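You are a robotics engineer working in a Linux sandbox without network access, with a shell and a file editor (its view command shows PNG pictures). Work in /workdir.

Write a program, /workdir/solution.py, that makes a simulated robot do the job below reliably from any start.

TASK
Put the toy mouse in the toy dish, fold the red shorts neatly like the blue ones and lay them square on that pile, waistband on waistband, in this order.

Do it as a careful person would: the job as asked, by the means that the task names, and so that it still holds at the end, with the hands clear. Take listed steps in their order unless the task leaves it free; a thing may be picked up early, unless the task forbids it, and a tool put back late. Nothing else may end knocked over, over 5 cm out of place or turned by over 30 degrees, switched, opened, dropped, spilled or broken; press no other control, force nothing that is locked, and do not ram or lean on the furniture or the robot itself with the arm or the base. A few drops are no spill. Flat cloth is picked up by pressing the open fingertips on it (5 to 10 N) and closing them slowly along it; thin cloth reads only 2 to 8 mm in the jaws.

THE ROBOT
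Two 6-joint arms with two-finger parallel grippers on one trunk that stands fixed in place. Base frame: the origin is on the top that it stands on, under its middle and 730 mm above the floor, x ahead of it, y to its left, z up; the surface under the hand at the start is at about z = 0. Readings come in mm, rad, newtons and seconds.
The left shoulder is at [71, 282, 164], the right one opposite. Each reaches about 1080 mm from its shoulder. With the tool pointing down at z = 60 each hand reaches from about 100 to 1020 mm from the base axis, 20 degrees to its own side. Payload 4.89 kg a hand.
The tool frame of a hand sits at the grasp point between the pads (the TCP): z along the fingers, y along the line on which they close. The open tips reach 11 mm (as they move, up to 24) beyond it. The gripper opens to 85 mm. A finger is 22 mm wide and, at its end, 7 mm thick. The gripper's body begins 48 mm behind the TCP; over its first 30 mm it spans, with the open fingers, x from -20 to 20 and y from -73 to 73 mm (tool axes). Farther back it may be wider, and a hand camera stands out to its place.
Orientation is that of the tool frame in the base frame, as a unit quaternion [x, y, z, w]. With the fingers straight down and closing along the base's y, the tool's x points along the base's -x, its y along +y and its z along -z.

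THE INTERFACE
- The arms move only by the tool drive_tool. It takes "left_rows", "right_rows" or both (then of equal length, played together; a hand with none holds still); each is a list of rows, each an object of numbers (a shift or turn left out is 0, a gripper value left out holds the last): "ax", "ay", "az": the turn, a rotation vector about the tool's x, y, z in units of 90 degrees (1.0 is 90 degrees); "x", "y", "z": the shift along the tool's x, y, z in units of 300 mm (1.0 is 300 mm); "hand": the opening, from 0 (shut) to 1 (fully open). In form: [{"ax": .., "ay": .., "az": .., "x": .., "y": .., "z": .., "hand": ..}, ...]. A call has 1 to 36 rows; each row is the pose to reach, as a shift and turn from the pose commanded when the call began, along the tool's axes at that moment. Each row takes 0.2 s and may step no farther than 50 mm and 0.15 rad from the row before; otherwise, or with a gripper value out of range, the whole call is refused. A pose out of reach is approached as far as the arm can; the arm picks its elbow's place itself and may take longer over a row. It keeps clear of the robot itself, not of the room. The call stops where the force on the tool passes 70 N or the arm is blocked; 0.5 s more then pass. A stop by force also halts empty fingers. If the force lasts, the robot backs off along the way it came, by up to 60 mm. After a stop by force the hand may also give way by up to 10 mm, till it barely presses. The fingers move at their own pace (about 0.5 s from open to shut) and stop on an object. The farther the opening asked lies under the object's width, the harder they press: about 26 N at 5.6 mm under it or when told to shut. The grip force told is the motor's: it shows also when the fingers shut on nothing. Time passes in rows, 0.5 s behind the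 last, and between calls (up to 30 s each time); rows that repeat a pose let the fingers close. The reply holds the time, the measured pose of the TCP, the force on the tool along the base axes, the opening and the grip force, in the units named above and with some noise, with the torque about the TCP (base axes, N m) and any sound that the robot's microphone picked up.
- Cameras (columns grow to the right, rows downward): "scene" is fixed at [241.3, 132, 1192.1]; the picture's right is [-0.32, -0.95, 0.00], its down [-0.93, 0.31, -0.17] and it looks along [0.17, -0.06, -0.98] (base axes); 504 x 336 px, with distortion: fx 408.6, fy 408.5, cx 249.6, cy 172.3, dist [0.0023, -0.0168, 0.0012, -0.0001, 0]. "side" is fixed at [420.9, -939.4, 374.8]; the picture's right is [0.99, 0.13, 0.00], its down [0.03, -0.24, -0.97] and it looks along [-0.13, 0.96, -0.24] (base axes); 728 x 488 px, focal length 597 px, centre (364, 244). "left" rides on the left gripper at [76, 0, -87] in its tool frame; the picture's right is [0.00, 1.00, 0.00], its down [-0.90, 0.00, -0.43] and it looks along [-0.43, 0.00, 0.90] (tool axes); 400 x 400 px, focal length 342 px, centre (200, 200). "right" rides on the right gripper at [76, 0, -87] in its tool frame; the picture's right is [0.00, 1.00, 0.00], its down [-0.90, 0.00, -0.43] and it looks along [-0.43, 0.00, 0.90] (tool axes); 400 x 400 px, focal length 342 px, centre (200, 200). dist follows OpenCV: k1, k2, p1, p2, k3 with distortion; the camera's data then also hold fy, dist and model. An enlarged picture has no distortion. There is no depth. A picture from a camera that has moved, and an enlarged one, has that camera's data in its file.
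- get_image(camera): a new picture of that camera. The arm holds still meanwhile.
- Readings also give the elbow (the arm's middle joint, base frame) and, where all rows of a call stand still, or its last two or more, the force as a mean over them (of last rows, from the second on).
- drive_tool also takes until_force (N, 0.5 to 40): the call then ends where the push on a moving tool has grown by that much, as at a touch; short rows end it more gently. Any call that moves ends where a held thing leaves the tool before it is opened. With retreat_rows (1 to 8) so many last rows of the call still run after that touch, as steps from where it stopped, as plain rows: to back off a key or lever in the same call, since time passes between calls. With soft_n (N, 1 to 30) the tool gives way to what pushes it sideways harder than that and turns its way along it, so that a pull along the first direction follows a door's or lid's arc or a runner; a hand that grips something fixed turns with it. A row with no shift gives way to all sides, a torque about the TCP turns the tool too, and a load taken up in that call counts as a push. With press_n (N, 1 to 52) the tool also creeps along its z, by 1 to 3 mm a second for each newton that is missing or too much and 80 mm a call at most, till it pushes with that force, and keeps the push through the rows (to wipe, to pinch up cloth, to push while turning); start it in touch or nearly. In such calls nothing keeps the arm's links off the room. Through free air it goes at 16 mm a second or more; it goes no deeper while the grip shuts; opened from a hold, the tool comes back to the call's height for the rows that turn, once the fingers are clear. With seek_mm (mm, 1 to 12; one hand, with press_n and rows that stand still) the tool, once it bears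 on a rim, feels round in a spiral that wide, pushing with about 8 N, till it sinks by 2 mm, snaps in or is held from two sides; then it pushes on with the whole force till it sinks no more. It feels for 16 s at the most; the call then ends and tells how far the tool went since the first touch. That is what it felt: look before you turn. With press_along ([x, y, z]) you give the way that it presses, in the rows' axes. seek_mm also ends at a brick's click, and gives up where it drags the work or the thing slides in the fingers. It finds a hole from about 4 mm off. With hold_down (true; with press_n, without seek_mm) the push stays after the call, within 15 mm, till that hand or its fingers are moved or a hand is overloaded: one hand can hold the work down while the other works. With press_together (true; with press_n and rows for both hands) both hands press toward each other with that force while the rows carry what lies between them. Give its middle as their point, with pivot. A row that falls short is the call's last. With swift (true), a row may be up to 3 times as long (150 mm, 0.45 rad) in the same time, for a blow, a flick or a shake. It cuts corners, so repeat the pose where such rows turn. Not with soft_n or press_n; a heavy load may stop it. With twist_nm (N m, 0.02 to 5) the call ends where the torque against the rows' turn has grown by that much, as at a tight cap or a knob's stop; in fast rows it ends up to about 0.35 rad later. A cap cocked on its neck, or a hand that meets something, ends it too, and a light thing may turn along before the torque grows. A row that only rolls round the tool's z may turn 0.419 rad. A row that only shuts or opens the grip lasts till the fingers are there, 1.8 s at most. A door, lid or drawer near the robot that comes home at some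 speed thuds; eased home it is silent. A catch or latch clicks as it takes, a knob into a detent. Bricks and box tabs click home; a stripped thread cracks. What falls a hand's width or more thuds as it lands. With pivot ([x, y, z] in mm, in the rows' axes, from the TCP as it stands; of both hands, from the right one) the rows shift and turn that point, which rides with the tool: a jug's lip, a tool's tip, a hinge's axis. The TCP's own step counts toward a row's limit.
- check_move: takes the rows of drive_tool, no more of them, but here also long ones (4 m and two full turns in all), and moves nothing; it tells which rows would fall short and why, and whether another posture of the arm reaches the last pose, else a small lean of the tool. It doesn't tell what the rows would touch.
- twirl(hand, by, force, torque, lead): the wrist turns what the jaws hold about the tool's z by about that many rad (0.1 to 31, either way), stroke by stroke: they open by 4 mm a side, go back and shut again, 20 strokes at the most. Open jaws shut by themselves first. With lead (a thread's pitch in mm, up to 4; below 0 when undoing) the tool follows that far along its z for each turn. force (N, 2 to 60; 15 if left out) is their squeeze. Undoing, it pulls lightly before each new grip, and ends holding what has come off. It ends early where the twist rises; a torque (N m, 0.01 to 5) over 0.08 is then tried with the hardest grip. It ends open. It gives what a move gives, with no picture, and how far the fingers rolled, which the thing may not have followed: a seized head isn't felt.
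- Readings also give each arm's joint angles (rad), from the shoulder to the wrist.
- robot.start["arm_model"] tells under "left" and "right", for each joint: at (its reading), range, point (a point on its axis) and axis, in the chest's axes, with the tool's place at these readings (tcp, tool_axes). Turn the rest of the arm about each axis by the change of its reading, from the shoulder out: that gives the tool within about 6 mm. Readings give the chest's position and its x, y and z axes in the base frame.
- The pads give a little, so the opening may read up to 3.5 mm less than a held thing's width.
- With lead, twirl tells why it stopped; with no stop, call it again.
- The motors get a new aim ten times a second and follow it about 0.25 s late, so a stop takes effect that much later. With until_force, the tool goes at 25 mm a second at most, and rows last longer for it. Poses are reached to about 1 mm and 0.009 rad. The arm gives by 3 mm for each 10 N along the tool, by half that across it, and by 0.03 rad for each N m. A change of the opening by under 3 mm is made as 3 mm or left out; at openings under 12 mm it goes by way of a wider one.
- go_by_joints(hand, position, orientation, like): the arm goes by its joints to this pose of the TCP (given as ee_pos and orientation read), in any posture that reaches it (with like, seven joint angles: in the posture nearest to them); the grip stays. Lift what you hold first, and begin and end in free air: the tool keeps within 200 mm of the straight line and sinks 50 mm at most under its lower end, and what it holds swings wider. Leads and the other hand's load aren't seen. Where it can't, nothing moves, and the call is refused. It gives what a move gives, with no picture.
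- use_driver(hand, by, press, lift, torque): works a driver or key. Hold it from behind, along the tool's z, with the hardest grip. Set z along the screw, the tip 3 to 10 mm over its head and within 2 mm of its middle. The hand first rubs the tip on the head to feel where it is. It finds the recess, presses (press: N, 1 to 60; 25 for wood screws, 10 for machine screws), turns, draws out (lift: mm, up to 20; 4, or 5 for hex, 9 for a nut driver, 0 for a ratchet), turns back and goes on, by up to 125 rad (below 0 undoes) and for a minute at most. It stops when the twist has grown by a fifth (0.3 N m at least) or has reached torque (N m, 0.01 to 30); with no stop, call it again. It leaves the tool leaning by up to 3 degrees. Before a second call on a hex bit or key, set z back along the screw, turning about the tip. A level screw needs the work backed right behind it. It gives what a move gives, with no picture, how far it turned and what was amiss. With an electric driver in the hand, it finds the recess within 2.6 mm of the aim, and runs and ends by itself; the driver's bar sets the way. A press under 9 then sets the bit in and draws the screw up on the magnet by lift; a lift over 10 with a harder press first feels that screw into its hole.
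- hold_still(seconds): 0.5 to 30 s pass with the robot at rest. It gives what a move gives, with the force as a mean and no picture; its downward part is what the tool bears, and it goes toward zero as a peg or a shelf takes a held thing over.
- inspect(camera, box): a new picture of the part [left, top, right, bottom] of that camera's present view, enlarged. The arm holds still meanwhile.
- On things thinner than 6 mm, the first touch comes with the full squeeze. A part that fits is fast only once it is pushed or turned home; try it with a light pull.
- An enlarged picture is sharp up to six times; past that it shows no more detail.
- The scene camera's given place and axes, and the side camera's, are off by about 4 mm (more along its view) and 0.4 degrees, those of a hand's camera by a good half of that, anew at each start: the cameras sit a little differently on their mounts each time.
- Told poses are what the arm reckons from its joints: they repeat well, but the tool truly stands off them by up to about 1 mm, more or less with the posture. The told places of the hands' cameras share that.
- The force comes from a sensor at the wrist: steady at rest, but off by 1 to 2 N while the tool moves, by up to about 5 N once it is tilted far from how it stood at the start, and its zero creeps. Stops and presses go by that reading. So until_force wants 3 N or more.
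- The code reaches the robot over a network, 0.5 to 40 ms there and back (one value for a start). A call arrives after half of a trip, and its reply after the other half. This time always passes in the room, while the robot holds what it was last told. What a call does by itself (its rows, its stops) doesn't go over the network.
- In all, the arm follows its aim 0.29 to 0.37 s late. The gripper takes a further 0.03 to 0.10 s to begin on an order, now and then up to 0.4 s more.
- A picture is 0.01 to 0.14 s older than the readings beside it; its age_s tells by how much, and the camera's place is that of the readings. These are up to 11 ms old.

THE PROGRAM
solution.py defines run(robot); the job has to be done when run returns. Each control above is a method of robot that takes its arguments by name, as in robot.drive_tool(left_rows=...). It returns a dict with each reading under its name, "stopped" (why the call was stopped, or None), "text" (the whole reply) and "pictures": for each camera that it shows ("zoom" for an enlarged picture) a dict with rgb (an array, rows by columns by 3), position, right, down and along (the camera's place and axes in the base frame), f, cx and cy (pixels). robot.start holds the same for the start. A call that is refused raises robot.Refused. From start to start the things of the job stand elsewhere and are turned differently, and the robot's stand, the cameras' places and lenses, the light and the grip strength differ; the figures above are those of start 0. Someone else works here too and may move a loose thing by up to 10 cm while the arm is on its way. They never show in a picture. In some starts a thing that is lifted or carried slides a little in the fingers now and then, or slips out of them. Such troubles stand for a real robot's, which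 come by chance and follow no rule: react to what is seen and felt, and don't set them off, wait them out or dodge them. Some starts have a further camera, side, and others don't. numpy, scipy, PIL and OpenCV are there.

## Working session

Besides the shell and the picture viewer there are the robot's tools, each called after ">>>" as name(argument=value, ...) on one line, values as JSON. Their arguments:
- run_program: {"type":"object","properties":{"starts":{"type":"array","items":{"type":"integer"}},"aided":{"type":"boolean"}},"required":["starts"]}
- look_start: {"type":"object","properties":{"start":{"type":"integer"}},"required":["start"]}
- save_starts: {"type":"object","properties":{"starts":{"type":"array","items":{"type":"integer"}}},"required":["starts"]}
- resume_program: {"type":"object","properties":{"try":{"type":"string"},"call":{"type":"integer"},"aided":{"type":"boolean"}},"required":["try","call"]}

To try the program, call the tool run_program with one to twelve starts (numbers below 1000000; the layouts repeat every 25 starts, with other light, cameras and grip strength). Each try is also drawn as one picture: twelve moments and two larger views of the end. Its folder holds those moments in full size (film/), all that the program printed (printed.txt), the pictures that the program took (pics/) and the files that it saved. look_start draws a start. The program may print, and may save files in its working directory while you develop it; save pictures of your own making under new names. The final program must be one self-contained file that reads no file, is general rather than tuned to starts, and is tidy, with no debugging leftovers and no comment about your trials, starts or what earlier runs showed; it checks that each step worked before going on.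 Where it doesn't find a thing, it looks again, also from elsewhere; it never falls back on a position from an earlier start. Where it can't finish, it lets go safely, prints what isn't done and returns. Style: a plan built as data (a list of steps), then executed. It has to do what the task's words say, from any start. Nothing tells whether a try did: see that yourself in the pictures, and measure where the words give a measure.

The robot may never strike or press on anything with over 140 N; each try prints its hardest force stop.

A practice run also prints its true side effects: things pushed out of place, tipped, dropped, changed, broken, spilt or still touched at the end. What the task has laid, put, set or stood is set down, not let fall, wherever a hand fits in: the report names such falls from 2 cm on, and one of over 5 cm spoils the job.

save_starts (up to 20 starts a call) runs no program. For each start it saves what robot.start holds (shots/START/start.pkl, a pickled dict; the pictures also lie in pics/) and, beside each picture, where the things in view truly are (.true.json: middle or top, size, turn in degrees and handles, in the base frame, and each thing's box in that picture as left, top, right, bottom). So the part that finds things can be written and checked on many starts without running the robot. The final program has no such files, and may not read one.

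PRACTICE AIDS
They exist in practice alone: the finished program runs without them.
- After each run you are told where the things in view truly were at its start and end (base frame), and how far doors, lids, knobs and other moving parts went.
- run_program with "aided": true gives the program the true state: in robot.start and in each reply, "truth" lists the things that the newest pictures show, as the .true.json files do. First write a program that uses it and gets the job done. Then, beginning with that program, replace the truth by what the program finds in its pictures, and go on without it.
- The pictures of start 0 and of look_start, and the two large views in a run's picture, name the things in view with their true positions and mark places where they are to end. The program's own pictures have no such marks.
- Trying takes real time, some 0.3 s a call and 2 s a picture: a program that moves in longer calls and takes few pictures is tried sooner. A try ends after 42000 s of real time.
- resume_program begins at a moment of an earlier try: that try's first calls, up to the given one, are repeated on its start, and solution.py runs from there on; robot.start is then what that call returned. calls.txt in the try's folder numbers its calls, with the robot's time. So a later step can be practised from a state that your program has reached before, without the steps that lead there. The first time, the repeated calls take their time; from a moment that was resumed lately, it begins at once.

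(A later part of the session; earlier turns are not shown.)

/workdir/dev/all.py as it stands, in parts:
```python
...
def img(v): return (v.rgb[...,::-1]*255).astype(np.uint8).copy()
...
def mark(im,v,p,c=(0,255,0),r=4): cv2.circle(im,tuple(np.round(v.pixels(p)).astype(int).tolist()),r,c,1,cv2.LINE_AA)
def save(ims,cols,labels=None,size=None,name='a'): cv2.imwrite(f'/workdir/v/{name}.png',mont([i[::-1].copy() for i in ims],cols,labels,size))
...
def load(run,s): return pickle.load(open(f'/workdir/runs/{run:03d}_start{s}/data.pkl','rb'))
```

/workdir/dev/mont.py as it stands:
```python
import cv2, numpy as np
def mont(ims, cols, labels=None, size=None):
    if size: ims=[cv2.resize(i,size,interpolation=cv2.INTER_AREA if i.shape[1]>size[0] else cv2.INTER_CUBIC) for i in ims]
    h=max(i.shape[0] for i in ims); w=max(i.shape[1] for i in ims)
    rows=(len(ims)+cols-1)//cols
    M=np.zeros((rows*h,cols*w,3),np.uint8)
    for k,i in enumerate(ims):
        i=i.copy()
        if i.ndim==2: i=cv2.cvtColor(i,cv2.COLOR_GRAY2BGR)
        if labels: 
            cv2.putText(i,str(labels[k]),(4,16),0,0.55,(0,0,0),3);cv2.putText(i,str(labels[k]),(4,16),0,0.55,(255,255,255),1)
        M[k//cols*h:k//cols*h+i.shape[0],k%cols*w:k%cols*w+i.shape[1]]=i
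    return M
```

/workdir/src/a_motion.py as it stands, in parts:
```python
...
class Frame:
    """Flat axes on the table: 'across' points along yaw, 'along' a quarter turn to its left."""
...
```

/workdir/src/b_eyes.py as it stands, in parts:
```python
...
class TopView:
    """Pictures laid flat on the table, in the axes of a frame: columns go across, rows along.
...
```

```bash
cd /workdir && cat src/e_job.py; cat dev/xl2.py dev/all.py dev/views.py dev/x.sh dev/ed.py
```

```text
# ---------------------------------------------------------------------------- the job

class Thing(NamedTuple):
    """What to look for: its colour, least area (mm2), height, and the camera's height for a good look."""
    name: str
    colour: Callable
    least: float
    height: float
    look_from: float


PILE = Thing("pile of blue shorts", TopView.blue, 20000, 28.0, 560.0)
DISH = Thing("toy dish", TopView.yellow, 1200, 27.0, 480.0)
MOUSE = Thing("toy mouse", TopView.purple, 350, 30.0, 480.0)
SHORTS = Thing("red shorts", TopView.red, 12000, 6.0, 700.0)
SEARCH_SPOTS = np.array([(450, 0), (450, 400), (750, 300), (450, -400), (750, -200), (700, 650), (300, 800)], float)

# The room that the spread shorts take up: across from the waistband's middle, and along the waistband.
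SPREAD = np.array([(20, -195), (20, 195), (-460, 260), (-460, -260)], float)
SPREADING = Lay(320.0, 0.5, [(-500, 540, 540), (-495, 470, 470), (-415, 415, 415), (-70, 80, 80), (0, 20, 20)])
DRAPING = Lay(430.0, 0.0, [(310, 356, 356), (280, 286, 276), (60, 91, 71), (0, 46, 16)])
HEM_SPOT = (57.0, 157.0)  # where the hand that holds the inner hems ends up, on the pile


class Job:
    """What is known of the table, and the steps of the job."""

    def __init__(self, robot):
        self.arms = Arms(robot)
        self.eyes = Eyes(self.arms)
        self.pincher = Pincher(self.arms)
        self.last_seen = {}
        self.table = np.array([BASE["left"], BASE["right"], (0.0, 0.0)])
        self.pile = self.dish = self.mouse = None

    # ------------------------------------------------------------------------ looking round

    def overview(self):
        view = TopView([self.eyes.picture("scene")], Frame((450, 100), 0), 900, 10.0, 3.0)
        for patch in view.patches(view.red(), SHORTS.least)[:1]:
            self.table = hull(np.vstack([self.table, table_points(view, middle(patch))]))
        return view

    def hints(self, thing, view):
        """Where the view shows something of the thing's colour, the likeliest place first."""
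        spots = [middle(hull(patch)) for patch in view.patches(thing.colour(view), thing.least / 4)]
        return sorted(spots, key=lambda spot: depth_in(self.table, spot) < 0)[:2]

    def places_to_look(self, thing):
        if thing in self.last_seen:
            yield self.last_seen[thing]
        self.arms.travel({hand: Arms.rest(hand) for hand in HANDS})
        yield from self.hints(thing, self.overview())
        yield from SEARCH_SPOTS

    def seek(self, thing, judge):
        """Look down on the thing until it shows whole; gives what the judge makes of the view and its outline."""
        for spot in self.places_to_look(thing):
            for _ in range(3):
                try:
                    picture = self.eyes.look(spot, thing.look_from)
                except Trouble:
                    break
                view = TopView([picture], Frame(spot, 0), 0.75 * thing.look_from, thing.height)
                patches = view.patches(thing.colour(view), thing.least)
                self.table = hull(np.vstack([self.table, table_points(view, spot)]))
                patches = [patch for patch in patches if depth_in(self.table, middle(hull(patch))) > -20]
                if not patches:
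                    break
                centre = middle(hull(patches[0]))
                off_centre, spot = length(centre - spot), centre
                if off_centre < 0.2 * thing.look_from:
                    found = judge(picture, view, patches[0])
                    if found is not None:
                        self.last_seen[thing] = centre
                        return found
        raise Trouble("the %s was not found" % thing.name)

    def survey(self):
        view = self.overview()
        for thing in (PILE, DISH, MOUSE, SHORTS):
            for spot in self.hints(thing, view)[:1]:
                self.last_seen[thing] = spot
        self.find_dish()
        self.find_pile()

    def find_pile(self):
        self.pile = self.seek(PILE, lambda picture, view, outline: pile_frame(outline))

    def find_dish(self):
        self.dish = self.seek(DISH, lambda picture, view, outline: self.dish_in(view, outline))

    @staticmethod
    def dish_in(view, outline):
        """The dish's rim, from all the yellow that lies round a patch of it."""
        parts = [p for p in view.patches(view.yellow(), 150) if length(p - middle(hull(outline))).max() < 150]
        rim = hull(np.vstack(parts + [outline]))
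        return rim if np.abs(box_of(rim)[1] - (150, 110)).max() < 25 else None

    def surface(self, spot, margin=0.0):
        """The height of what lies under a spot: the pile, the dish's floor or the table."""
        if cv2.pointPolygonTest(np.float32(self.pile.world(FOLDED)), tuple(map(float, spot)), True) > -margin:
            return PILE_HEIGHT
        return 4.0 if depth_in(self.dish, spot) > 0 else 0.0

    # ------------------------------------------------------------------------ the mouse

    def mouse_in(self, picture, spot):
        """The mouse's frame, if the picture shows it near the spot."""
        for _ in range(2):
            view = TopView([picture], Frame(spot, 0), 130, self.surface(spot) + 0.55 * MOUSE_HEIGHT, 1.0)
            body = cv2.morphologyEx(view.purple().astype(np.uint8), cv2.MORPH_OPEN, np.ones((5, 5), np.uint8))
            patches = view.patches(body, MOUSE.least, bridge=8.0)
            if not patches:
                return None
            mouse = mouse_frame(hull(patches[0]))
            spot = mouse.origin
        return mouse

    def find_mouse(self):
        self.mouse = self.seek(MOUSE, lambda picture, view, outline: self.mouse_in(picture, middle(outline)))

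    def mouse_plan(self):
        """The hand, and its poses at the mouse and in the dish; it leans the same way in both, as little as it can."""
        choices, dish = [], box_of(self.dish)[0]
        for hand in HANDS:
            picks, places, costs = [], [], []
            for flip, pitch, slant, turn in itertools.product((0, 180), (0, -12, 12, -24, 24, -36, 36), (0, -12, 12),
                                                              range(0, 360, 15)):
                for poses, spot, yaw in ((picks, self.mouse.origin, self.mouse.yaw + 90 + flip),
                                         (places, dish.origin, dish.yaw + 90 + turn)):
                    poses.append(pose(spot, self.surface(spot) + 1, yaw, Frame((0, 0), yaw).world((slant, pitch))))
                costs.append(abs(pitch) + 3 * abs(slant) + 3 * abs(np.sin(np.radians(turn))))
            costs, resting = np.array(costs), np.tile(Arms.rest(OTHER[hand]), (len(costs), 1))
            for poses in (np.array(picks), np.array(places)):
                for lift in (0, 110):
                    pair = [raised(poses, lift), resting][::1 if hand == "left" else -1]
                    costs += 20 * misses(np.stack(pair, 1)).max(1)
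                roll = np.abs(posture(hand, poses)[3])
                costs += 0.02 * roll + 20 * np.maximum(roll - 150, 0)
            best = np.argmin(costs)
            choices.append((costs[best], hand, picks[best], places[best]))
        cost, hand, pick, place = min(choices, key=lambda choice: choice[0])
        if cost > 20 * MAX_MISS:
            raise Trouble("no hand reaches both the mouse and the dish")
        return hand, pick, place

    def hover(self, hand, goal, opening=None):
        """Bring one hand above a pose, and give that pose with its yaw as the hand now counts it."""
        self.arms.travel({hand: raised(goal, 110), OTHER[hand]: Arms.rest(OTHER[hand])},
                         None if opening is None else {hand: opening})
        return raised(self.arms.aim[hand], -110)

    def move_mouse(self):
        arms = self.arms
        for _ in range(3):
            hand, pick, place = self.mouse_plan()
            pick = self.hover(hand, touching(pick, 21.0), 58.0)
            before, self.mouse = self.mouse, self.mouse_in(self.eyes.picture(hand), self.mouse.origin)
            if self.mouse is None:
                raise Trouble("the mouse is no longer where it lay")
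            if length(self.mouse.origin - before.origin) < 7 and abs(wrap(2 * (self.mouse.yaw - before.yaw))) < 40:
                break
        arms.move({hand: [raised(pick, 25)]})
        arms.move({hand: [pick]}, step=5.0, until_force=8.0)
        arms.grip({hand: 15.0})
        arms.move({hand: [raised(arms.aim[hand], 70)]}, step=24.0)
        if arms.opening(hand) < 17:
            raise Trouble("the jaws missed the mouse")
        place = self.hover(hand, touching(place, 21.0))
        place = self.over_dish(hand, place)
        arms.move({hand: [raised(place, 35)]})
        arms.move({hand: [raised(place, -3)]}, step=5.0, until_force=4.0)
        arms.grip({hand: 46.0})
        arms.move({hand: [raised(arms.aim[hand], 90)]}, step=30.0)
        self.last_seen[MOUSE] = place[:2]

    def over_dish(self, hand, place):
        """Make sure with the mouse in hand that the dish is still below, and follow it if it is not."""
        view = TopView([self.eyes.picture(hand)], Frame(place[:2], 0), 260, DISH.height)
        if (view.yellow() & ~view.filled(self.dish)).sum() * view.grain**2 < 1500 < view.yellow().sum() * view.grain**2:
            return place
        view = TopView([self.eyes.look(place[:2], 560.0, (hand,), 15.0)], Frame(place[:2], 0), 300, DISH.height)
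        rims = [self.dish_in(view, patch) for patch in view.patches(view.yellow(), DISH.least)[:1]]
        if rims and rims[0] is not None:
            place[:2] += middle(rims[0]) - middle(self.dish)
            self.dish, self.last_seen[DISH] = rims[0], middle(rims[0])
        return self.hover(hand, place)

    def mouse_is_in_dish(self):
        self.find_mouse()
        if length(self.mouse.origin - middle(self.dish)) > 200:
            return False
        self.find_dish()
        return depth_in(self.dish, self.mouse.origin) > 18

    # ------------------------------------------------------------------------ spreading

    def relief(self, places):
        """How high cloth lies at these places."""
        return SHORTS.height + PILE_HEIGHT * np.clip(1 + depth_in(self.pile.world(FOLDED), places) / 40, 0, 1)

    def look_at_shorts(self):
        """A view of the whole of the red shorts, and their outline."""
        def judge(picture, view, outline):
            centre, pictures = middle(hull(outline)), [picture]
            half = length(outline - centre).max() + 25
            if half < 240:
                pictures.insert(0, self.eyes.enlarged(picture, centre, half))
            for _ in range(4):
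                view = TopView(pictures, Frame(centre, 0), half + 80, self.relief, 1.0)
                outline = view.patches(view.red(), 0)[0]
                cut = view.cut_off(outline)
                if not len(cut):
                    return view, smooth(outline, 2.0)
                pictures.append(self.eyes.look(cut[len(cut) // 2], SHORTS.look_from - 60))
            return None
        return self.seek(SHORTS, judge)

    def clear_places(self):
        """Frames in which the shorts have room to lie spread beside the pile, with what speaks against each."""
        places, posts = [], np.array([BASE["left"], BASE["right"], (0.0, 0.0)])
        necks = self.pile.world(list(itertools.product(range(120, 600, 20), range(-500, 100, 20))))
        for turn in range(-40, 41, 10):
            axes = Frame((0, 0), self.pile.yaw + turn)

            def overlap(points, margin):
                return np.maximum(depth_in(SPREAD, axes.local(points - necks[:, None])).max(1) + margin, 0)

            cost = (4 * np.maximum(15 - depth_in(self.table, necks[:, None] + axes.world(SPREAD)).min(1), 0)
                    + 3 * overlap(self.dish, 35) + 2 * overlap(posts, 140)
                    + 0.4 * overlap(evenly(self.pile.world(FOLDED), 30), 15) + 0.4 * abs(turn))
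            for hand, spots in (("left", necks + axes.world((-430, 0))), ("right", necks)):
                cost += np.maximum(np.abs(length(spots - BASE[hand]) - 560) - 270, 0)
            places += [(cost[k], Frame(necks[k], axes.yaw)) for k in np.argsort(cost)[:40:8]]
        return sorted(places, key=lambda place: place[0])

    def spreading_plan(self, holds):
        """Grips, path and place for spreading the shorts from two holds, such that they can be taken up again."""
        plans = []
        for cost, frame in self.clear_places()[:14]:
            if plans and cost + 10 > min(plan[0] for plan in plans):
                break
            hands = HANDS if frame.local(holds[0].spot)[1] > frame.local(holds[1].spot)[1] else HANDS[::-1]
            grips = dict(zip(hands, holds))
            path = hanging_path(grips, frame, SPREADING)
            later = hanging_path(self.centre_grips(frame.world((-440, 0)), frame.world((10, 0))), self.hem_frame(), DRAPING)
            plans.append((cost + 10 * (max(path.miss - 6, 0) + max(later.miss - 6, 0)), grips, path, frame))
        return min(plans, key=lambda plan: plan[0])[1:]

    def spread_by(self, holds):
        grips, path, frame = self.spreading_plan(holds)
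        self.pincher.take(grips, path, self.eyes.picture)
        self.pincher.hang_and_lay(path, frame, SPREADING)
        self.laid, self.last_seen[SHORTS] = frame, frame.world((-220, 0))

    def open_heap(self):
        view, outline = self.look_at_shorts()
        rim = waist_corners(view, outline)[0]
        edge, inward = corner_axes(rim)
        self.spread_by([Grip(spot, self.surface(spot, 25), bearing(inward))
                        for spot in (next_flap(rim) + 18 * inward, rim[0] + 15 * edge + 17 * inward)])

    def spread_again(self):
        view, outline = self.look_at_shorts()
        ends = [farthest(outline, self.laid.yaw + turn) for turn in (40, -40)]
        band, holds = Frame(ends[1], bearing(ends[0] - ends[1]) - 90), []
        for end, side in zip(ends, (1, -1)):
            local = band.local(outline)
            near = outline[(np.abs(local[:, 0] + 16) < 9) & (length(outline - end) < 70)]
            point = band.world((-18, band.local(farthest(near, band.yaw + 90 * side))[1]))
            holds.append(edge_grip(point, self.surface(point, 10), band.yaw - 90 * side))
        self.spread_by(holds)

    # ------------------------------------------------------------------------ leg on leg

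    def hem_frame(self):
        return Frame(self.pile.world(HEM_SPOT), self.pile.yaw)

    def centre_grips(self, hems, neck):
        """Grips on the centre line: the left hand gathers both inner hems, the right takes the waistband."""
        up = unit(neck - hems)
        spots = hems + 25 * up, neck - 20 * up
        return {hand: Grip(spot, self.surface(spot, 25), bearing(up) + 90, opening)
                for hand, spot, opening in zip(HANDS, spots, (85.0, 40.0))}

# ---- experiment helpers
import time,pickle,sys
np.set_printoptions(precision=1, suppress=True, linewidth=200)
A=lambda *a: np.array(a,float)
T0=time.time(); D={}; LOG=open('log.txt','w')
def log(*a): print(*a,file=LOG,flush=True)
def truth(a,name): return [t for t in a.readings.get('truth',[]) if t['name']==name]
def red(a,F,out=print):
    t=truth(a,'red shorts')
    if t:
        t=t[0]; f=lambda p:np.r_[F.local(p[:2]),p[2]].round().astype(int).tolist()
        out('red: own',[f(p) for p in t['own_corners']],'neck',f(t['neck']),'top',t['top_z'],'open',t['lies_open'])
def variant(robot):
    p=robot.start.get('pictures') or {}
    return {'scene':1,'zoom':2,'side':3}.get(next(iter(p),None),0)
def keep(name,obj): pickle.dump(obj,open(name+'.pkl','wb'))
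def watch(j):
    "log every call, keep every picture"
    a=j.arms; note=a.note; D['pics']=[]; D['job']={}; n=[0]
    def noted(r):
        note(r); n[0]+=1; f=sys._getframe(1); names=[]
        while f and f.f_code.co_name!='run': names.append(f.f_code.co_name); f=f.f_back
        names=[x for x in names if x not in('play','follow','move','<lambda>')]
        log(n[0],'t%.1f(%d)'%(a.readings['time_s'],time.time()-T0),'<'.join(names[:3]),(r.get('stopped') or '')[:60],*[f"| {h[0]} {a.measured(h).round().astype(int).tolist()} F{a.force(h)} o{a.opening(h)}" for h in HANDS])
        return r
    a.note=noted
    for name in('picture','enlarged'):
        def wrapped(*args,fn=getattr(j.eyes,name)):
            p=fn(*args); f=sys._getframe(1); names=[]
            while f and f.f_code.co_name!='run': names.append(f.f_code.co_name); f=f.f_back
            t=truth(a,'red shorts')
            D['pics'].append(dict(p,call=n[0],by=names,truth=t[0] if t else None))
            if j.pile: red(a,j.pile,log)
            return p
        setattr(j.eyes,name,wrapped)
def done(j):
    D.update(pile=j.pile and (j.pile.origin,j.pile.yaw),dish=j.dish,table=j.table); keep('data',D)
    print('real %d s'%(time.time()-T0))
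def run(robot):
    import traceback
    j=Job(robot); watch(j)
    try: body(j,j.arms)
    except Exception as t:
        log(traceback.format_exc()); print('FAILED',repr(t)[:150],[f.name for f in traceback.extract_tb(t.__traceback__)][2:])
    done(j)
def mouse(j):
    j.survey()
    for k in range(4):
        if j.mouse_is_in_dish(): break
        try: j.move_mouse()
        except Trouble as t: print('trouble',t)
import sys,glob,pickle,json,os
sys.path.insert(0,'/workdir/dev')
from mont import *
from geo import loadpic
from lay2 import L
from fake import Fake
exec(''.join(open(f).read() for f in sorted(glob.glob('/workdir/src/[a-y]_*.py'))))
np.set_printoptions(precision=1, suppress=True, linewidth=160)
def img(v): return (v.rgb[...,::-1]*255).astype(np.uint8).copy()
def draw(im,v,P,c=(0,255,0),closed=True,t=1): cv2.polylines(im,[np.round(v.pixels(P)*8).astype(np.int32)],closed,c,t,cv2.LINE_AA,3)
def mark(im,v,p,c=(0,255,0),r=4): cv2.circle(im,tuple(np.round(v.pixels(p)).astype(int).tolist()),r,c,1,cv2.LINE_AA)
def save(ims,cols,labels=None,size=None,name='a'): cv2.imwrite(f'/workdir/v/{name}.png',mont([i[::-1].copy() for i in ims],cols,labels,size))
def PF(s): return Frame(L[s]['o'],L[s]['yaw'])
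def load(run,s): return pickle.load(open(f'/workdir/runs/{run:03d}_start{s}/data.pkl','rb'))
# views.py RUN [cols] : every shorts view of every start of a run, in the pile's frame
exec(open('/workdir/dev/all.py').read())
def views(run,s):
    d=load(run,s); j=Job.__new__(Job); j.pile=Frame(*d['pile']); j.dish=d['dish']; j.table=d['table']; groups=[]
    for p in d['pics']:
        if 'look_at_shorts' not in p['by']: continue
        if 'judge' not in p['by']: groups.append([p])
        elif p['f']>400: groups[-1].insert(0,p)
        else: groups[-1].append(p)
    return j,groups
def starts(run): return sorted(int(f.split('start')[1]) for f in glob.glob(f'/workdir/runs/{run:03d}_start*'))
if __name__=='__main__':
    run=int(sys.argv[1]); pick=[int(x) for x in sys.argv[2].split(',')]; cols=int(sys.argv[3]); half=float(sys.argv[4]) if len(sys.argv)>4 else 330
    ims=[];lab=[]
    for k in pick:
      for s in starts(run):
        j,G=views(run,s)
        if k>=len(G): continue
        g=G[k]; t=[p['truth'] for p in g if p['truth']]; t=t[0] if t else None
        v=TopView(g,Frame(j.pile.world((150,-150)),0),600,j.relief,3); c=middle(hull(v.patches(v.red(),0)[0]))
        v=TopView(g,Frame(c,j.pile.yaw-90),half,j.relief,2*half/(1880//cols if cols>4 else 400)); im=img(v); im[~v.seen]//=2
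        draw(im,v,j.pile.world([(0,0),(317,0),(317,278),(0,278)]),(255,255,255))
        if t:
            for q in t['own_corners']: mark(im,v,q[:2])
            mark(im,v,t['neck'][:2],(255,255,0))
        ims.append(im); lab.append(f"{s}:{k}")
    save(ims,cols,lab)
#!/bin/bash
cat /workdir/src/[a-y]_*.py /workdir/dev/xl2.py - > /workdir/solution.py
mkdir -p /tmp/smoke; cd /tmp/smoke; python3 -c "
import sys,runpy;sys.path.insert(0,'/workdir/dev')
from fake import Fake
runpy.run_path('/workdir/solution.py')['run'](Fake(4))" 2>&1 | tail -3 | cut -c1-300
python3 -m pyflakes /workdir/solution.py 2>/dev/null | grep -i undefined
date
def sub(f,*pairs):
    s=open(f).read()
    for a,b in zip(pairs[::2],pairs[1::2]):
        assert s.count(a)==1,(f,a,s.count(a)); s=s.replace(a,b)
    open(f,'w').write(s)
def cut(f,a,b,new):
    s=open(f).read(); i=s.index(a); k=s.index(b,i) if b else len(s); open(f,'w').write(s[:i]+new+s[k:])
```

```bash
cd /workdir && ls runs/027_start0 runs/027_start0/film; grep -n "pinch\|carry\|taut\|hang\|release\|red:" runs/027_start0/log.txt | cut -c1-260 | head -50; ls runs/027_start0/*.png
```

```text
runs/027_start0:
calls.txt
data.pkl
film
film.png
log.txt
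pics
printed.txt
solution.py

runs/027_start0/film:
00_0s.png
01_7s.png
02_19s.png
03_24s.png
04_36s.png
05_47s.png
06_58s.png
07_75s.png
08_87s.png
09_93s.png
10_108s.png
11_120s.png
11:red: own [[14, -273, 1], [25, -144, 1], [-78, -129, 5], [-127, -270, 2]] neck [-38, -178, 1] top 115.0 open 0.18
14:red: own [[14, -273, 1], [25, -144, 1], [-78, -129, 5], [-127, -270, 2]] neck [-38, -178, 1] top 115.0 open 0.18
21:red: own [[14, -273, 1], [25, -144, 1], [-78, -129, 5], [-127, -270, 2]] neck [-38, -178, 1] top 115.0 open 0.18
23:20 t27.7(28) move_mouse<mouse<body stopped in row 8 (left hand): the force on the tool changed  | l [241, -256, 21, 112, -29, -25] F[ 1.1  0.  -1.7] o21.1 | r [432, -636, 360, 45, 0, 0] F[-0.2  0.2  0.1] o85.1
29:red: own [[14, -273, 1], [25, -144, 1], [-78, -129, 5], [-127, -270, 2]] neck [-38, -178, 1] top 115.0 open 0.18
33:red: own [[14, -273, 1], [25, -144, 1], [-78, -129, 5], [-127, -270, 2]] neck [-38, -178, 1] top 115.0 open 0.18
37:red: own [[14, -273, 1], [25, -144, 1], [-78, -129, 5], [-127, -270, 2]] neck [-38, -178, 1] top 115.0 open 0.18
39:red: own [[14, -273, 1], [25, -144, 1], [-78, -129, 5], [-127, -270, 2]] neck [-38, -178, 1] top 115.0 open 0.18
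41:34 t49.5(58) pinch<take<spread_by  | l [361, 273, 6, 94, 0, 0] F[-2.5 -1.5 13.8] o41.9 | r [177, 85, 111, 94, 0, 0] F[0.1 0.3 0.4] o41.9
42:35 t49.5(59) picture<wrapped<pinch  | l [361, 273, 6, 94, 0, 0] F[-2.5 -1.5 13.8] o41.9 | r [177, 85, 111, 94, 0, 0] F[0.1 0.3 0.4] o41.9
43:red: own [[14, -273, 1], [21, -137, 1], [-81, -130, 9], [-127, -270, 2]] neck [-38, -177, 1] top 111.0 open 0.18
44:36 t50.5(73) pinch<take<spread_by  | l [361, 273, 7, 94, 0, 0] F[-1.4 -0.4  9.1] o41.2 | r [177, 85, 111, 94, 0, 0] F[0.  0.1 0.3] o41.9
45:37 t52.8(104) pinch<take<spread_by  | l [361, 274, 8, 94, 0, 0] F[ 0.3 -2.1  6. ] o16.5 | r [177, 85, 111, 94, 0, 0] F[0.1 0.1 0.1] o41.9
46:38 t54.2(125) pinch<take<spread_by  | l [360, 274, 31, 94, 0, 0] F[ 0.2 -0.5 -0.5] o4.3 | r [177, 85, 111, 94, 0, 0] F[ 0.  -0.1  0.1] o41.9
47:39 t56.1(152) carry<take<spread_by  | l [410, 324, 24, 94, -2, -8] F[-0.2 -1.1 -0.6] o4.0 | r [296, 207, 110, 94, 0, 7] F[-0.4 -0.4  0.2] o41.9
48:40 t57.3(174) pinch<take<spread_by  | l [410, 324, 24, 94, -3, -13] F[ 0.1 -1.4 -0.3] o4.0 | r [295, 207, 7, 94, 0, 0] F[-1.5 -1.8 12.9] o43.6
49:41 t57.3(175) picture<wrapped<pinch  | l [410, 324, 24, 94, -3, -13] F[ 0.1 -1.4 -0.3] o4.0 | r [295, 207, 7, 94, 0, 0] F[-1.5 -1.8 12.9] o43.6
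50:red: own [[13, -273, 1], [32, -128, 1], [-63, -73, 2], [-131, -271, 2]] neck [-45, -140, 3] top 75.0 open 0.2
51:42 t58.4(196) pinch<take<spread_by  | l [410, 324, 24, 94, -3, -13] F[-0.1 -1.1 -0.1] o4.0 | r [295, 207, 7, 94, 0, 1] F[-1.3 -1.2  9.1] o42.9
52:43 t60.2(231) pinch<take<spread_by  | l [410, 324, 24, 94, -3, -13] F[-0.1 -1.3 -0.2] o4.0 | r [296, 207, 10, 94, 0, 0] F[-0.2 -0.4  7. ] o15.8
53:44 t62.3(273) pinch<take<spread_by  | l [410, 324, 24, 94, -3, -13] F[ 0.1 -1.  -0.1] o4.0 | r [296, 207, 32, 94, -1, 0] F[-0.1 -0.1 -0.4] o5.0
54:45 t66.7(346) carry<hang_and_lay<spread_by  | l [378, 321, 538, 134, -1, -2] F[-0.3 -0.8 -1.2] o4.0 | r [253, 196, 537, 134, 3, 8] F[ 0.6  0.1 -1.8] o5.0
55:46 t68.2(368) tauten<hang_and_lay<spread_by stopped in row 5 (left hand): the force on the tool changed  | l [388, 330, 538, 134, -1, -2] F[-0.8 -0.4 -0.7] o4.0 | r [245, 187, 537, 134, 3, 8] F[ 0.7  0.2 -1.1] o4.3
56:47 t74.9(460) hang_and_lay<spread_by<open_heap  | l [657, -10, 22, 127, 0, 0] F[-1.5  0.   1. ] o4.0 | r [500, -130, 22, 127, 1, 2] F[0.5 1.7 1.7] o5.0
57:48 t75.9(473) grip<release<hang_and_lay  | l [657, -10, 22, 127, 0, 0] F[0.2 0.  0.3] o32.0 | r [499, -131, 21, 127, 1, 2] F[-0.3 -0.2  1.1] o31.7
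58:49 t77.2(486) release<hang_and_lay<spread_by  | l [657, -9, 93, 127, 0, 0] F[ 0.2 -0.2 -0.1] o32.0 | r [500, -131, 91, 127, 1, 2] F[ 0.  -0.4  0.1] o31.7
62:red: own [[-2, -353, 1], [180, -233, 1], [286, -167, 2], [37, -165, 14]] neck [213, -178, 5] top 67.0 open 0.36
64:54 t88.3(511) pinch<take<spread_by  | l [674, -5, 9, -134, -7, -7] F[ 0.3 -0.2  0.1] o50.5 | r [520, -159, 7, 46, 7, 7] F[ 0.7 -0.9  2.8] o50.8
65:55 t88.3(512) picture<wrapped<pinch  | l [674, -5, 9, -134, -7, -7] F[ 0.3 -0.2  0.1] o50.5 | r [520, -159, 7, 46, 7, 7] F[ 0.7 -0.9  2.8] o50.8
66:red: own [[-2, -353, 1], [180, -233, 1], [285, -167, 2], [37, -165, 13]] neck [211, -177, 5] top 52.0 open 0.36
67:56 t88.3(513) picture<wrapped<pinch  | l [674, -5, 9, -134, -7, -7] F[ 0.3 -0.2  0.1] o50.5 | r [520, -159, 7, 46, 7, 7] F[ 0.7 -0.9  2.8] o50.8
68:red: own [[-2, -353, 1], [180, -233, 1], [285, -167, 2], [37, -165, 13]] neck [211, -177, 5] top 52.0 open 0.36
69:57 t89.4(528) pinch<take<spread_by  | l [674, -6, 4, -134, -7, -7] F[ 0.4 -0.3  1.3] o50.5 | r [521, -159, 6, 46, 7, 7] F[ 0.4 -0.3  3.4] o50.8
70:58 t90.5(544) pinch<take<spread_by  | l [674, -6, 2, -134, -7, -7] F[ 0.5 -0.5  4.3] o50.5 | r [520, -159, 5, 46, 7, 7] F[ 0.5 -0.3  3.7] o50.8
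71:59 t92.7(589) pinch<take<spread_by  | l [668, -12, 6, -134, -7, -8] F[0.6 2.2 9.6] o15.2 | r [527, -152, 4, 46, 7, 7] F[ 0.1 -1.4  3.8] o16.8
72:60 t94.2(612) pinch<take<spread_by  | l [667, -12, 27, -134, -7, -8] F[ 0.2 -0.3 -1. ] o9.2 | r [527, -152, 28, 46, 7, 7] F[ 0.2 -0.2  0.4] o2.3
73:61 t98.0(659) carry<hang_and_lay<spread_by  | l [589, 90, 536, -136, 4, -3] F[ 0.  -0.8 -0.5] o9.2 | r [442, -49, 539, 44, 0, 0] F[-0.2 -0.2 -1.6] o2.3
74:62 t100.4(687) tauten<hang_and_lay<spread_by stopped in row 9 (left hand): the force on the tool changed  | l [611, 112, 536, -136, 5, -4] F[-1.6 -1.9 -0.1] o9.6 | r [421, -72, 538, 44, 0, 0] F[ 2.   1.7 -2. ] o2.3
75:63 t108.3(817) hang_and_lay<spread_by<spread_again  | l [623, 85, 104, -141, 1, -1] F[-2.4 -1.3  0.4] o9.6 | r [414, -77, 105, 39, -1, 0] F[1.7 1.9 0. ] o2.3
76:64 t110.0(848) hang_and_lay<spread_by<spread_again  | l [684, 11, 20, -141, 1, -1] F[-2.8 -1.7  0.6] o9.6 | r [473, -151, 21, 38, 0, 0] F[1.3 2.9 0.2] o2.3
77:65 t111.0(860) grip<release<hang_and_lay  | l [684, 12, 21, -141, 1, -1] F[-0.1  0.   0.2] o31.7 | r [472, -152, 21, 39, -1, -1] F[-0.2  0.   0.1] o32.3
78:66 t112.3(872) release<hang_and_lay<spread_by  | l [684, 12, 91, -141, 1, -1] F[ 0.  -0.3  0.1] o31.7 | r [473, -152, 91, 39, 0, 0] F[-0.1 -0.3  0.2] o32.3
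82:red: own [[-97, -396, 2], [36, -426, 1], [279, -148, 1], [7, -157, 10]] neck [177, -224, 2] top 44.0 open 0.46
86:red: own [[-97, -396, 2], [36, -426, 1], [279, -148, 1], [7, -157, 10]] neck [177, -224, 2] top 44.0 open 0.46
runs/027_start0/film.png
```

```bash
cd /workdir && for r in 026 027; do for d in runs/${r}_start*; do echo $d; grep "tauten" $d/log.txt | head -1 | cut -c1-260; done; done; cat > /tmp/p.py <<'E'
exec(open('/workdir/dev/all.py').read())
ims=[];lab=[]
for s in (0,2,8):
    d=load(27,s)
    P=[p for p in d['pics'] if 'open_heap' in p['by']]
    for p in P:
        ims.append(cv2.resize(p['rgb'][::-1,:,::-1],(400,400))); lab.append(f"{s} {p['camera']} {p['by'][0]}")
save(ims,4,lab)
E
python3 /tmp/p.py
```

```text
runs/026_start0
40 t62.6(367) tauten<hang_and_lay<spread stopped in row 14 (left hand): the force on the tool changed by as much as was asked; the commanded pose now lies on the row's line, as far along as the tool got | l [418, 351, 538, 134, 0, -2] F[-1.  -1.  -1.4] o3.3 | 
runs/026_start1
48 t77.3(358) tauten<hang_and_lay<spread stopped in row 14 (right hand): the force on the tool changed by as much as was asked; the commanded pose now lies on the row's line, as far along as the tool got | l [412, 368, 537, 129, 1, 0] F[-1.4 -1.3 -1.3] o2.9 | 
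runs/026_start12
39 t62.0(330) tauten<hang_and_lay<spread stopped in row 14 (right hand): the force on the tool changed by as much as was asked; the commanded pose now lies on the row's line, as far along as the tool got | l [467, 357, 539, 140, -1, -2] F[-1.4 -2.1 -1.7] o7.5 
runs/026_start15
runs/026_start2
40 t66.9(407) tauten<hang_and_lay<spread stopped in row 15 (left hand): the force on the tool changed by as much as was asked; the commanded pose now lies on the row's line, as far along as the tool got | l [335, 378, 539, 139, -1, -3] F[-1.7 -2.1 -1.1] o4.4 |
runs/026_start5
40 t64.4(396) tauten<hang_and_lay<spread  | l [149, 325, 539, 18, -15, 12] F[-0.3 -0.7 -1.7] o1.9 | r [266, -33, 537, -162, -1, 1] F[ 0.2  1.  -0.9] o3.1
runs/026_start8
39 t66.3(372) tauten<hang_and_lay<spread stopped in row 15 (left hand): the force on the tool changed by as much as was asked; the commanded pose now lies on the row's line, as far along as the tool got | l [248, 120, 537, -2, -1, 0] F[-0.7 -2.  -1. ] o2.9 | r
runs/026_start9
40 t67.9(426) tauten<hang_and_lay<spread stopped in row 15 (left hand): the force on the tool changed by as much as was asked; the commanded pose now lies on the row's line, as far along as the tool got | l [213, 145, 538, -174, 0, -2] F[-0.5 -1.6 -1.1] o8.1 |
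runs/027_start0
46 t68.2(368) tauten<hang_and_lay<spread_by stopped in row 5 (left hand): the force on the tool changed  | l [388, 330, 538, 134, -1, -2] F[-0.8 -0.4 -0.7] o4.0 | r [245, 187, 537, 134, 3, 8] F[ 0.7  0.2 -1.1] o4.3
runs/027_start1
runs/027_start12
46 t69.3(403) tauten<hang_and_lay<spread_by stopped in row 6 (left hand): the force on the tool changed  | l [443, 337, 538, 139, 0, -1] F[-1.4 -1.7 -1. ] o4.3 | r [305, 173, 538, 140, 4, 9] F[ 2.1  1.5 -1.4] o6.4
runs/027_start15
46 t68.2(343) tauten<hang_and_lay<spread_by stopped in row 3 (left hand): the force on the tool changed  | l [304, 306, 539, 145, 0, -3] F[-3.3 -3.2 -0.5] o3.2 | r [198, 157, 539, 144, 0, 2] F[ 3.   3.6 -1.6] o4.4
runs/027_start2
46 t71.5(384) tauten<hang_and_lay<spread_by stopped in row 5 (right hand): the force on the tool changed | l [307, 350, 538, 138, -2, -3] F[-1.5 -1.2 -0.7] o4.0 | r [169, 198, 538, 138, 0, 8] F[ 1.1  0.9 -0.9] o5.2
runs/027_start5
55 t82.6(418) tauten<hang_and_lay<spread_by stopped in row 6 (right hand): the force on the tool changed | l [169, 245, 538, 19, -7, 7] F[-0.1 -0.9 -1. ] o4.3 | r [240, 42, 537, -161, -1, 0] F[ 0.6  0.8 -1.3] o4.7
runs/027_start8
46 t77.8(485) tauten<hang_and_lay<spread_by stopped in row 14 (right hand): the force on the tool change | l [247, 120, 539, -2, 0, 0] F[-0.4 -2.4 -0.4] o4.8 | r [233, -169, 537, 178, 0, 0] F[ 0.8  2.6 -1. ] o4.4
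runs/027_start9
46 t71.6(386) tauten<hang_and_lay<spread_by stopped in row 5 (left hand): the force on the tool changed  | l [210, 121, 539, 5, 0, 0] F[-0.1 -1.9 -1.1] o4.3 | r [228, -87, 538, -175, 0, 0] F[-0.1  2.  -1.8] o5.3
```

View /workdir/v/a.png

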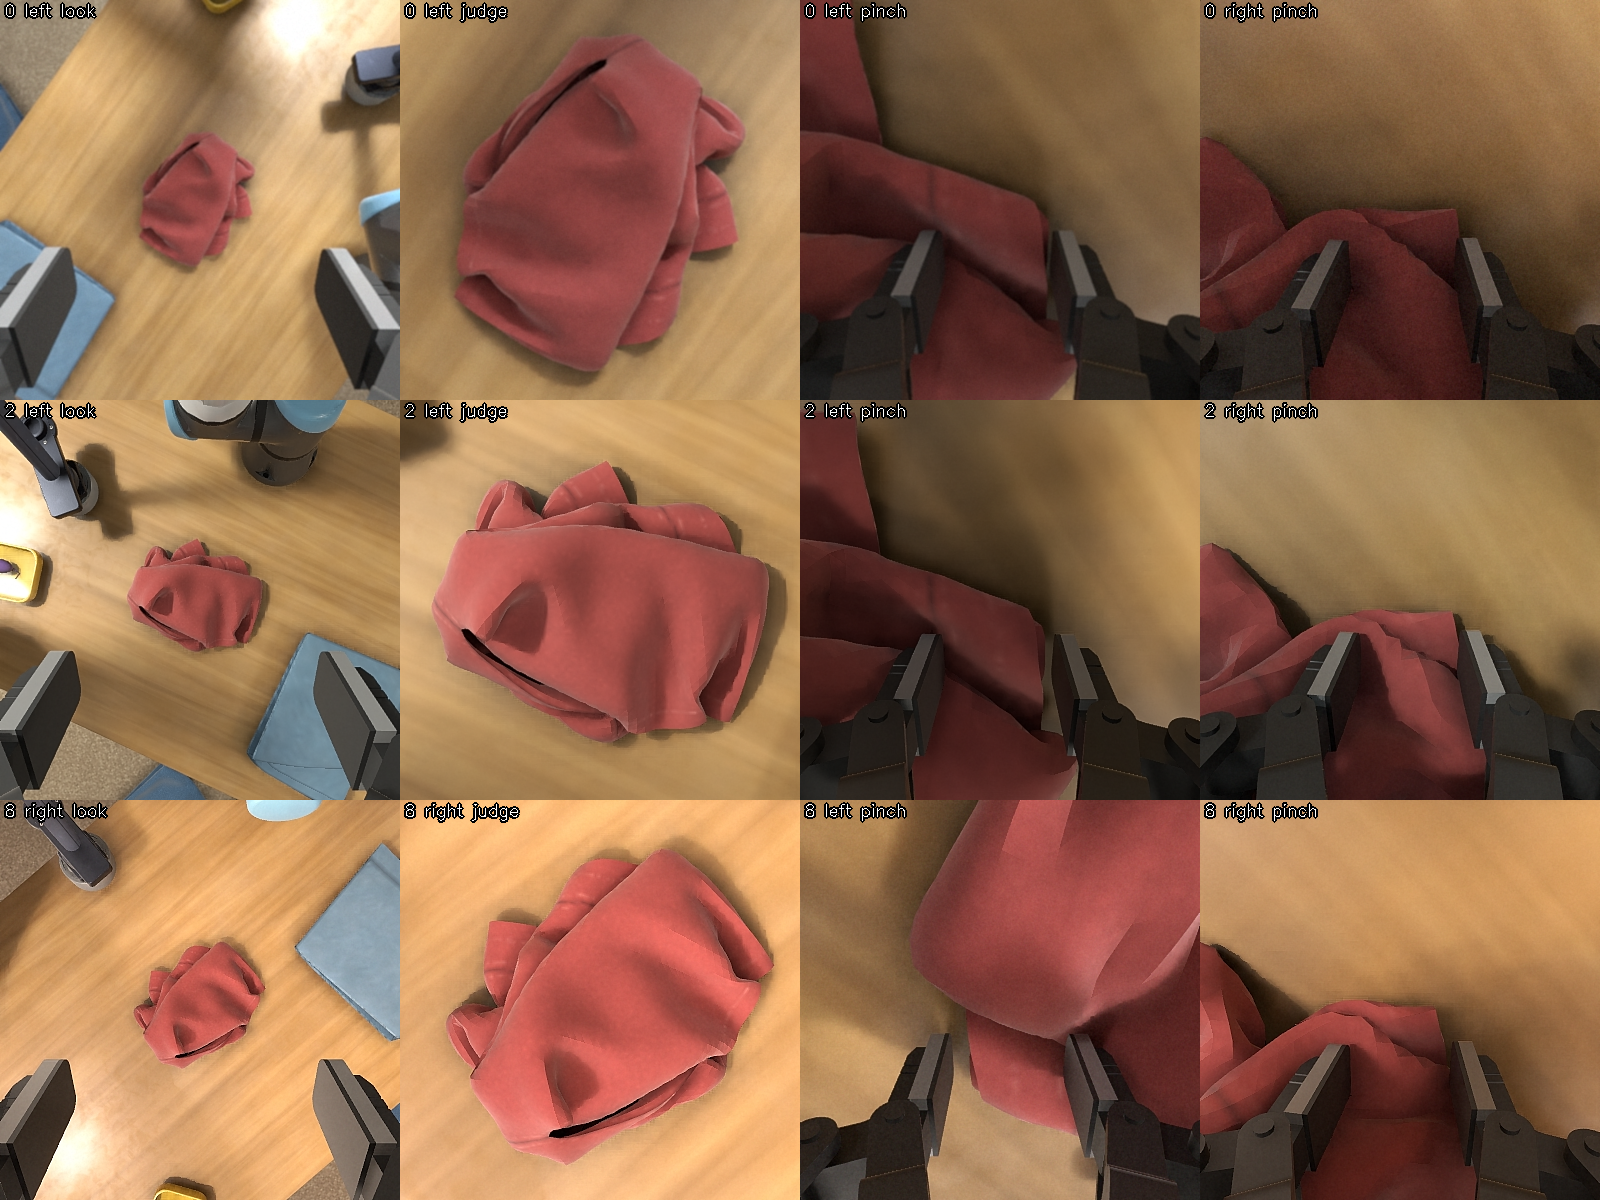

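```bash
cd /workdir && ls runs | tr '\n' ' '; echo; for r in 003 004 005 006 007 008 009 010; do d=$(ls -d runs/${r}_* | head -1); echo "== $d"; awk '/^def (run|body)/{p=1} p' $d/solution.py | head -22 | cut -c1-170; done
```

```text
003_start4 004_start4 005_start4 006_start4 007_start4 008_start4 009_start4 010_start4 011_start4 012_start4 013_start4 014_start4 015_start4 016_start4 017_start4 018_start4 019_start4 020_start4 021_start4 022_start4 023_start0 023_start1 023_start12 023_start18 023_start19 023_start2 023_start21 023_start23 023_start5 023_start7 023_start8 023_start9 024_start0 024_start1 024_start19 024_start2 024_start21 024_start24 024_start3 024_start4 024_start5 024_start6 024_start7 024_start8 025_start0 025_start1 025_start12 025_start15 025_start18 025_start2 025_start20 025_start5 025_start8 025_start9 026_start0 026_start1 026_start12 026_start15 026_start2 026_start5 026_start8 026_start9 027_start0 027_start1 027_start12 027_start15 027_start2 027_start5 027_start8 027_start9 
== runs/003_start4
== runs/004_start4
def run(robot):
    print(robot.start.keys())
    print(robot.start.get('truth'))
    print([m for m in dir(robot) if not m.startswith('_')])
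    r=robot.inspect(camera='scene',box=[40,60,210,210])
    print(r['text']); print({k:v for k,v in r['pictures']['zoom'].items() if k!='rgb'}, r['pictures']['zoom']['rgb'].shape)
    r=robot.inspect(camera='scene',box=[180,145,305,255])
    print(r['text']); print({k:v for k,v in r['pictures']['zoom'].items() if k!='rgb'}, r['pictures']['zoom']['rgb'].shape)
    r=robot.inspect(camera='side',box=[300,180,728,400])
    print(r['text']); print({k:v for k,v in r['pictures']['zoom'].items() if k!='rgb'}, r['pictures']['zoom']['rgb'].shape)
    r=robot.drive_tool(left_rows=[{'z':-0.1}])
    print(r['text'],r.keys(),r['pictures'].keys())
== runs/005_start4
def run(robot):
    b=Bot(robot)
    m=b.truth('toy mouse')[0]; d=b.truth('toy dish')[0]
    c=np.array(m['centre'])
    R=down(m['yaw']-90)
    b.move(left=[(c+A(0,0,120),R,60),(c+A(0,0,8),R,60)]); b.say('at mouse')
    b.grip('left',15,2); b.say('grip')
    b.move(left=[(c+A(0,0,150),R)]); b.say('lift')
    b.pic('left')
    t=np.array(d['top'])
    b.move(right=[(A(250,-750,350),down(30))]); b.say('right away')
    R=down(d['yaw']-90)
    b.move(left=[(t+A(0,0,200),R),(t+A(0,0,40),R)]); b.say('over')
    b.move(left=[(t+A(0,0,10),R)],until_force=4); b.say('down')
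    b.grip('left',50,1)
    b.move(left=[(t+A(0,0,200),R)]); b.say('up')
    b.pic('scene')
    c=A(326,-19,0)
    b.move(left=[(c+A(60,0,250),down(90),85)]); b.pic('left')
    b.move(left=[(c+A(0,0,40),down(90),85)]); b.say('in heap')
    b.grip('left',0,2); b.say('grip')
    b.move(left=[(c+A(80,0,600),down(90))]); b.say('lift')
== runs/006_start4
def run(robot):
    global robot_; robot_=robot
    b=Bot(robot)
    b.move(left=[(A(400,0,300),down(90)),(A(300,250,300),down(90))],right=[(A(300,-500,300),down(90)),(A(300,-400,300),down(90))])
    b.zoom('scene',box([235,0],110))
    pinch(b,'left',A(228,62),0)
    b.move(left=[(A(228,140,70),None)])
    pinch(b,'right',A(255,-68),0)
    b.move(left=[(A(300,120,300),down(0)),(A(350,150,580),down(0))],right=[(A(300,-120,300),down(0)),(A(350,-150,580),down(0))]); b.say('up')
    b.zoom('side',box([350,0],300,0,620)); b.red()
    for w in (180,195,205):
        b.move(left=[(A(350,w,580),down(0))],right=[(A(350,-w,580),down(0))]); b.say('w')
    b.zoom('side',box([350,0],300,0,620)); b.red()
== runs/007_start4
def run(robot):
    b=Bot(robot)
    b.move(left=[(A(400,0,300),down(90)),(A(300,250,300),down(90))],right=[(A(300,-500,300),down(90)),(A(300,-400,300),down(90))]); b.say('away')
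    pinch(b,'left',A(219,12),0,pics=True)
    b.move(left=[(A(190,40,50),None),(A(190,170,60),None)]); b.red()
    b.zoom('scene',box([280,30],200))
    w=b.truth('red shorts')[0]['own_corners'][3]
    pinch(b,'right',A(w[0]+6,w[1]+6),0)
    b.move(left=[(A(250,120,300),down(0)),(A(350,140,580),down(0))],right=[(A(250,-120,300),down(0)),(A(350,-140,580),down(0))]); b.say('up')
    b.zoom('side',box([350,0],300,0,620)); b.red()
    b.move(left=[(A(350,200,580),down(0))],right=[(A(350,-200,580),down(0))],until_force=4); b.say('w')
    b.zoom('side',box([350,0],300,0,620)); b.red()
== runs/008_start4
def run(robot):
    b=Bot(robot)
    def both(x,z,y=-90,w=143): return (A(x,y+w,z),down(0)),(A(x,y-w,z),down(0))
    def go(*pts,**kw):
        l,r=zip(*[both(*p) for p in pts]); b.move(left=list(l),right=list(r),**kw)
    go((150,560)); b.say('near'); b.red()
    go((190,480),(560,110),(630,45)); b.say('laid'); b.red()
    b.pic('side')
    b.take(robot.drive_tool(left_rows=[{'hand':.4}],right_rows=[{'hand':.4}]))
    b.move(left=[(A(650,53,120),None),(A(500,500,350),None)],right=[(A(650,-233,120),None),(A(450,-650,350),None)]); b.say('away')
    b.zoom('scene',box([400,-70],300)); b.red(); print(b.truth('red shorts'))
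    b.pic('side')
== runs/009_start4
def run(robot):
    b=Bot(robot)
    b.move(left=[(A(330,370,300),down(90),85)]); b.pic('left')
    b.move(left=[(A(560,430,130),down(-90,35,180),85)]); b.pic('left')
    b.move(left=[(A(560,200,250),down(0),40)],right=[(A(560,-300,250),down(0),40)])
    pinch(b,'left',A(615,85),-25,pics=False)
    pinch(b,'right',A(627,-243),0,pics=False)
    def both(x,z,y=-75,w=165): return (A(x,y+w,z),down(0)),(A(x,y-w,z),down(0))
    def go(*pts,**kw):
        l,r=zip(*[both(*p) for p in pts]); b.move(left=list(l),right=list(r),**kw)
    go((300,400,-75,160),(200,540,-75,160)); b.red()
    go((200,540,-75,200),until_force=4); b.say('taut'); b.red()
    w=(b.pos('left')[1]-b.pos('right')[1])/2-2
    b.pic('side')
    go((150,540,-75,w),(190,480,-75,w),(560,110,-60,w),(630,40,-60,w)); b.say('laid'); b.red()
    b.take(robot.drive_tool(left_rows=[{'hand':.4}],right_rows=[{'hand':.4}]))
    b.move(left=[(b.pos('left')+A(20,0,80),None),(A(500,600,350),None)],right=[(b.pos('right')+A(20,0,80),None),(A(450,-750,350),None)]); b.say('away')
    b.zoom('scene',box([400,-70],300)); b.red(); print(b.truth('red shorts'))
    b.pic('side')
== runs/010_start4
def run(robot):
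    b=Bot(robot)
    b.move(left=[(A(600,-30,250),down(90),40)],right=[(A(230,-120,250),down(90),85)])
    pinch2(b,dict(left=(A(620,-70),down(90),40),right=(A(217,-58),down(90),85)))
    b.pic('right')
    def both(y,z,w=201): return (A(418+w,y,z),down(90)),(A(418-w,y,z),down(90))
    def go(*pts,**kw):
        l,r=zip(*[both(*p) for p in pts]); b.move(left=list(l),right=list(r),**kw)
    go((-60,150),(-20,370)); b.say('up'); b.red(); b.pic('side'); b.pic('left')
    go((130,350),(100,280),(-140,70),(-200,32)); b.say('laid'); b.red()
    release(b,['left','right'])
    b.move(left=[(b.pos('left')+A(0,-20,80),None),(A(500,600,350),None)],right=[(b.pos('right')+A(0,-20,80),None),(A(450,-750,350),None)]); b.say('away')
    b.zoom('scene',box([400,-70],300)); b.red(); print(b.truth('red shorts'))
    b.pic('side')awk: fatal: cannot open file `runs/003_start4/solution.py' for reading: No such file or directory
```

```bash
cd /workdir && cat > /tmp/p.py <<'E'
exec(open('/workdir/dev/all.py').read())
ims=[];lab=[]
for s in (0,2,1,8,9,12):
    d=load(26,s); pile=Frame(*d['pile'])
    P=[p for p in d['pics'] if p['truth']]
    p=P[-1]; t=p['truth']
    c=np.mean([q[:2] for q in t['own_corners']],0)
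    v=TopView([q for q in P[-2:] if q['camera']!='scene'][::-1],Frame(c,pile.yaw-90),340,6.0,1.3); im=img(v)
    for q in t['own_corners']: mark(im,v,q[:2])
    mark(im,v,t['neck'][:2],(255,255,0))
    ims.append(im); lab.append(f"{s} open {t['lies_open']}")
save(ims,3,lab)
print(t)
E
python3 /tmp/p.py
```

```text
{'name': 'red shorts', 'centre': [478.0, 110.0, 11.0], 'corners': [[743.0, 70.0, 15.0], [454.0, 412.0, 11.0], [203.0, 70.0, 10.0], [535.0, -155.0, 17.0]], 'top_z': 53.0, 'own_corners': [[243.0, 93.0, 1.0], [469.0, 361.0, 2.0], [694.0, 76.0, 41.0], [537.0, -133.0, 20.0]], 'lies_open': 0.73, 'neck': [566.0, -41.0, 11.0]}
```

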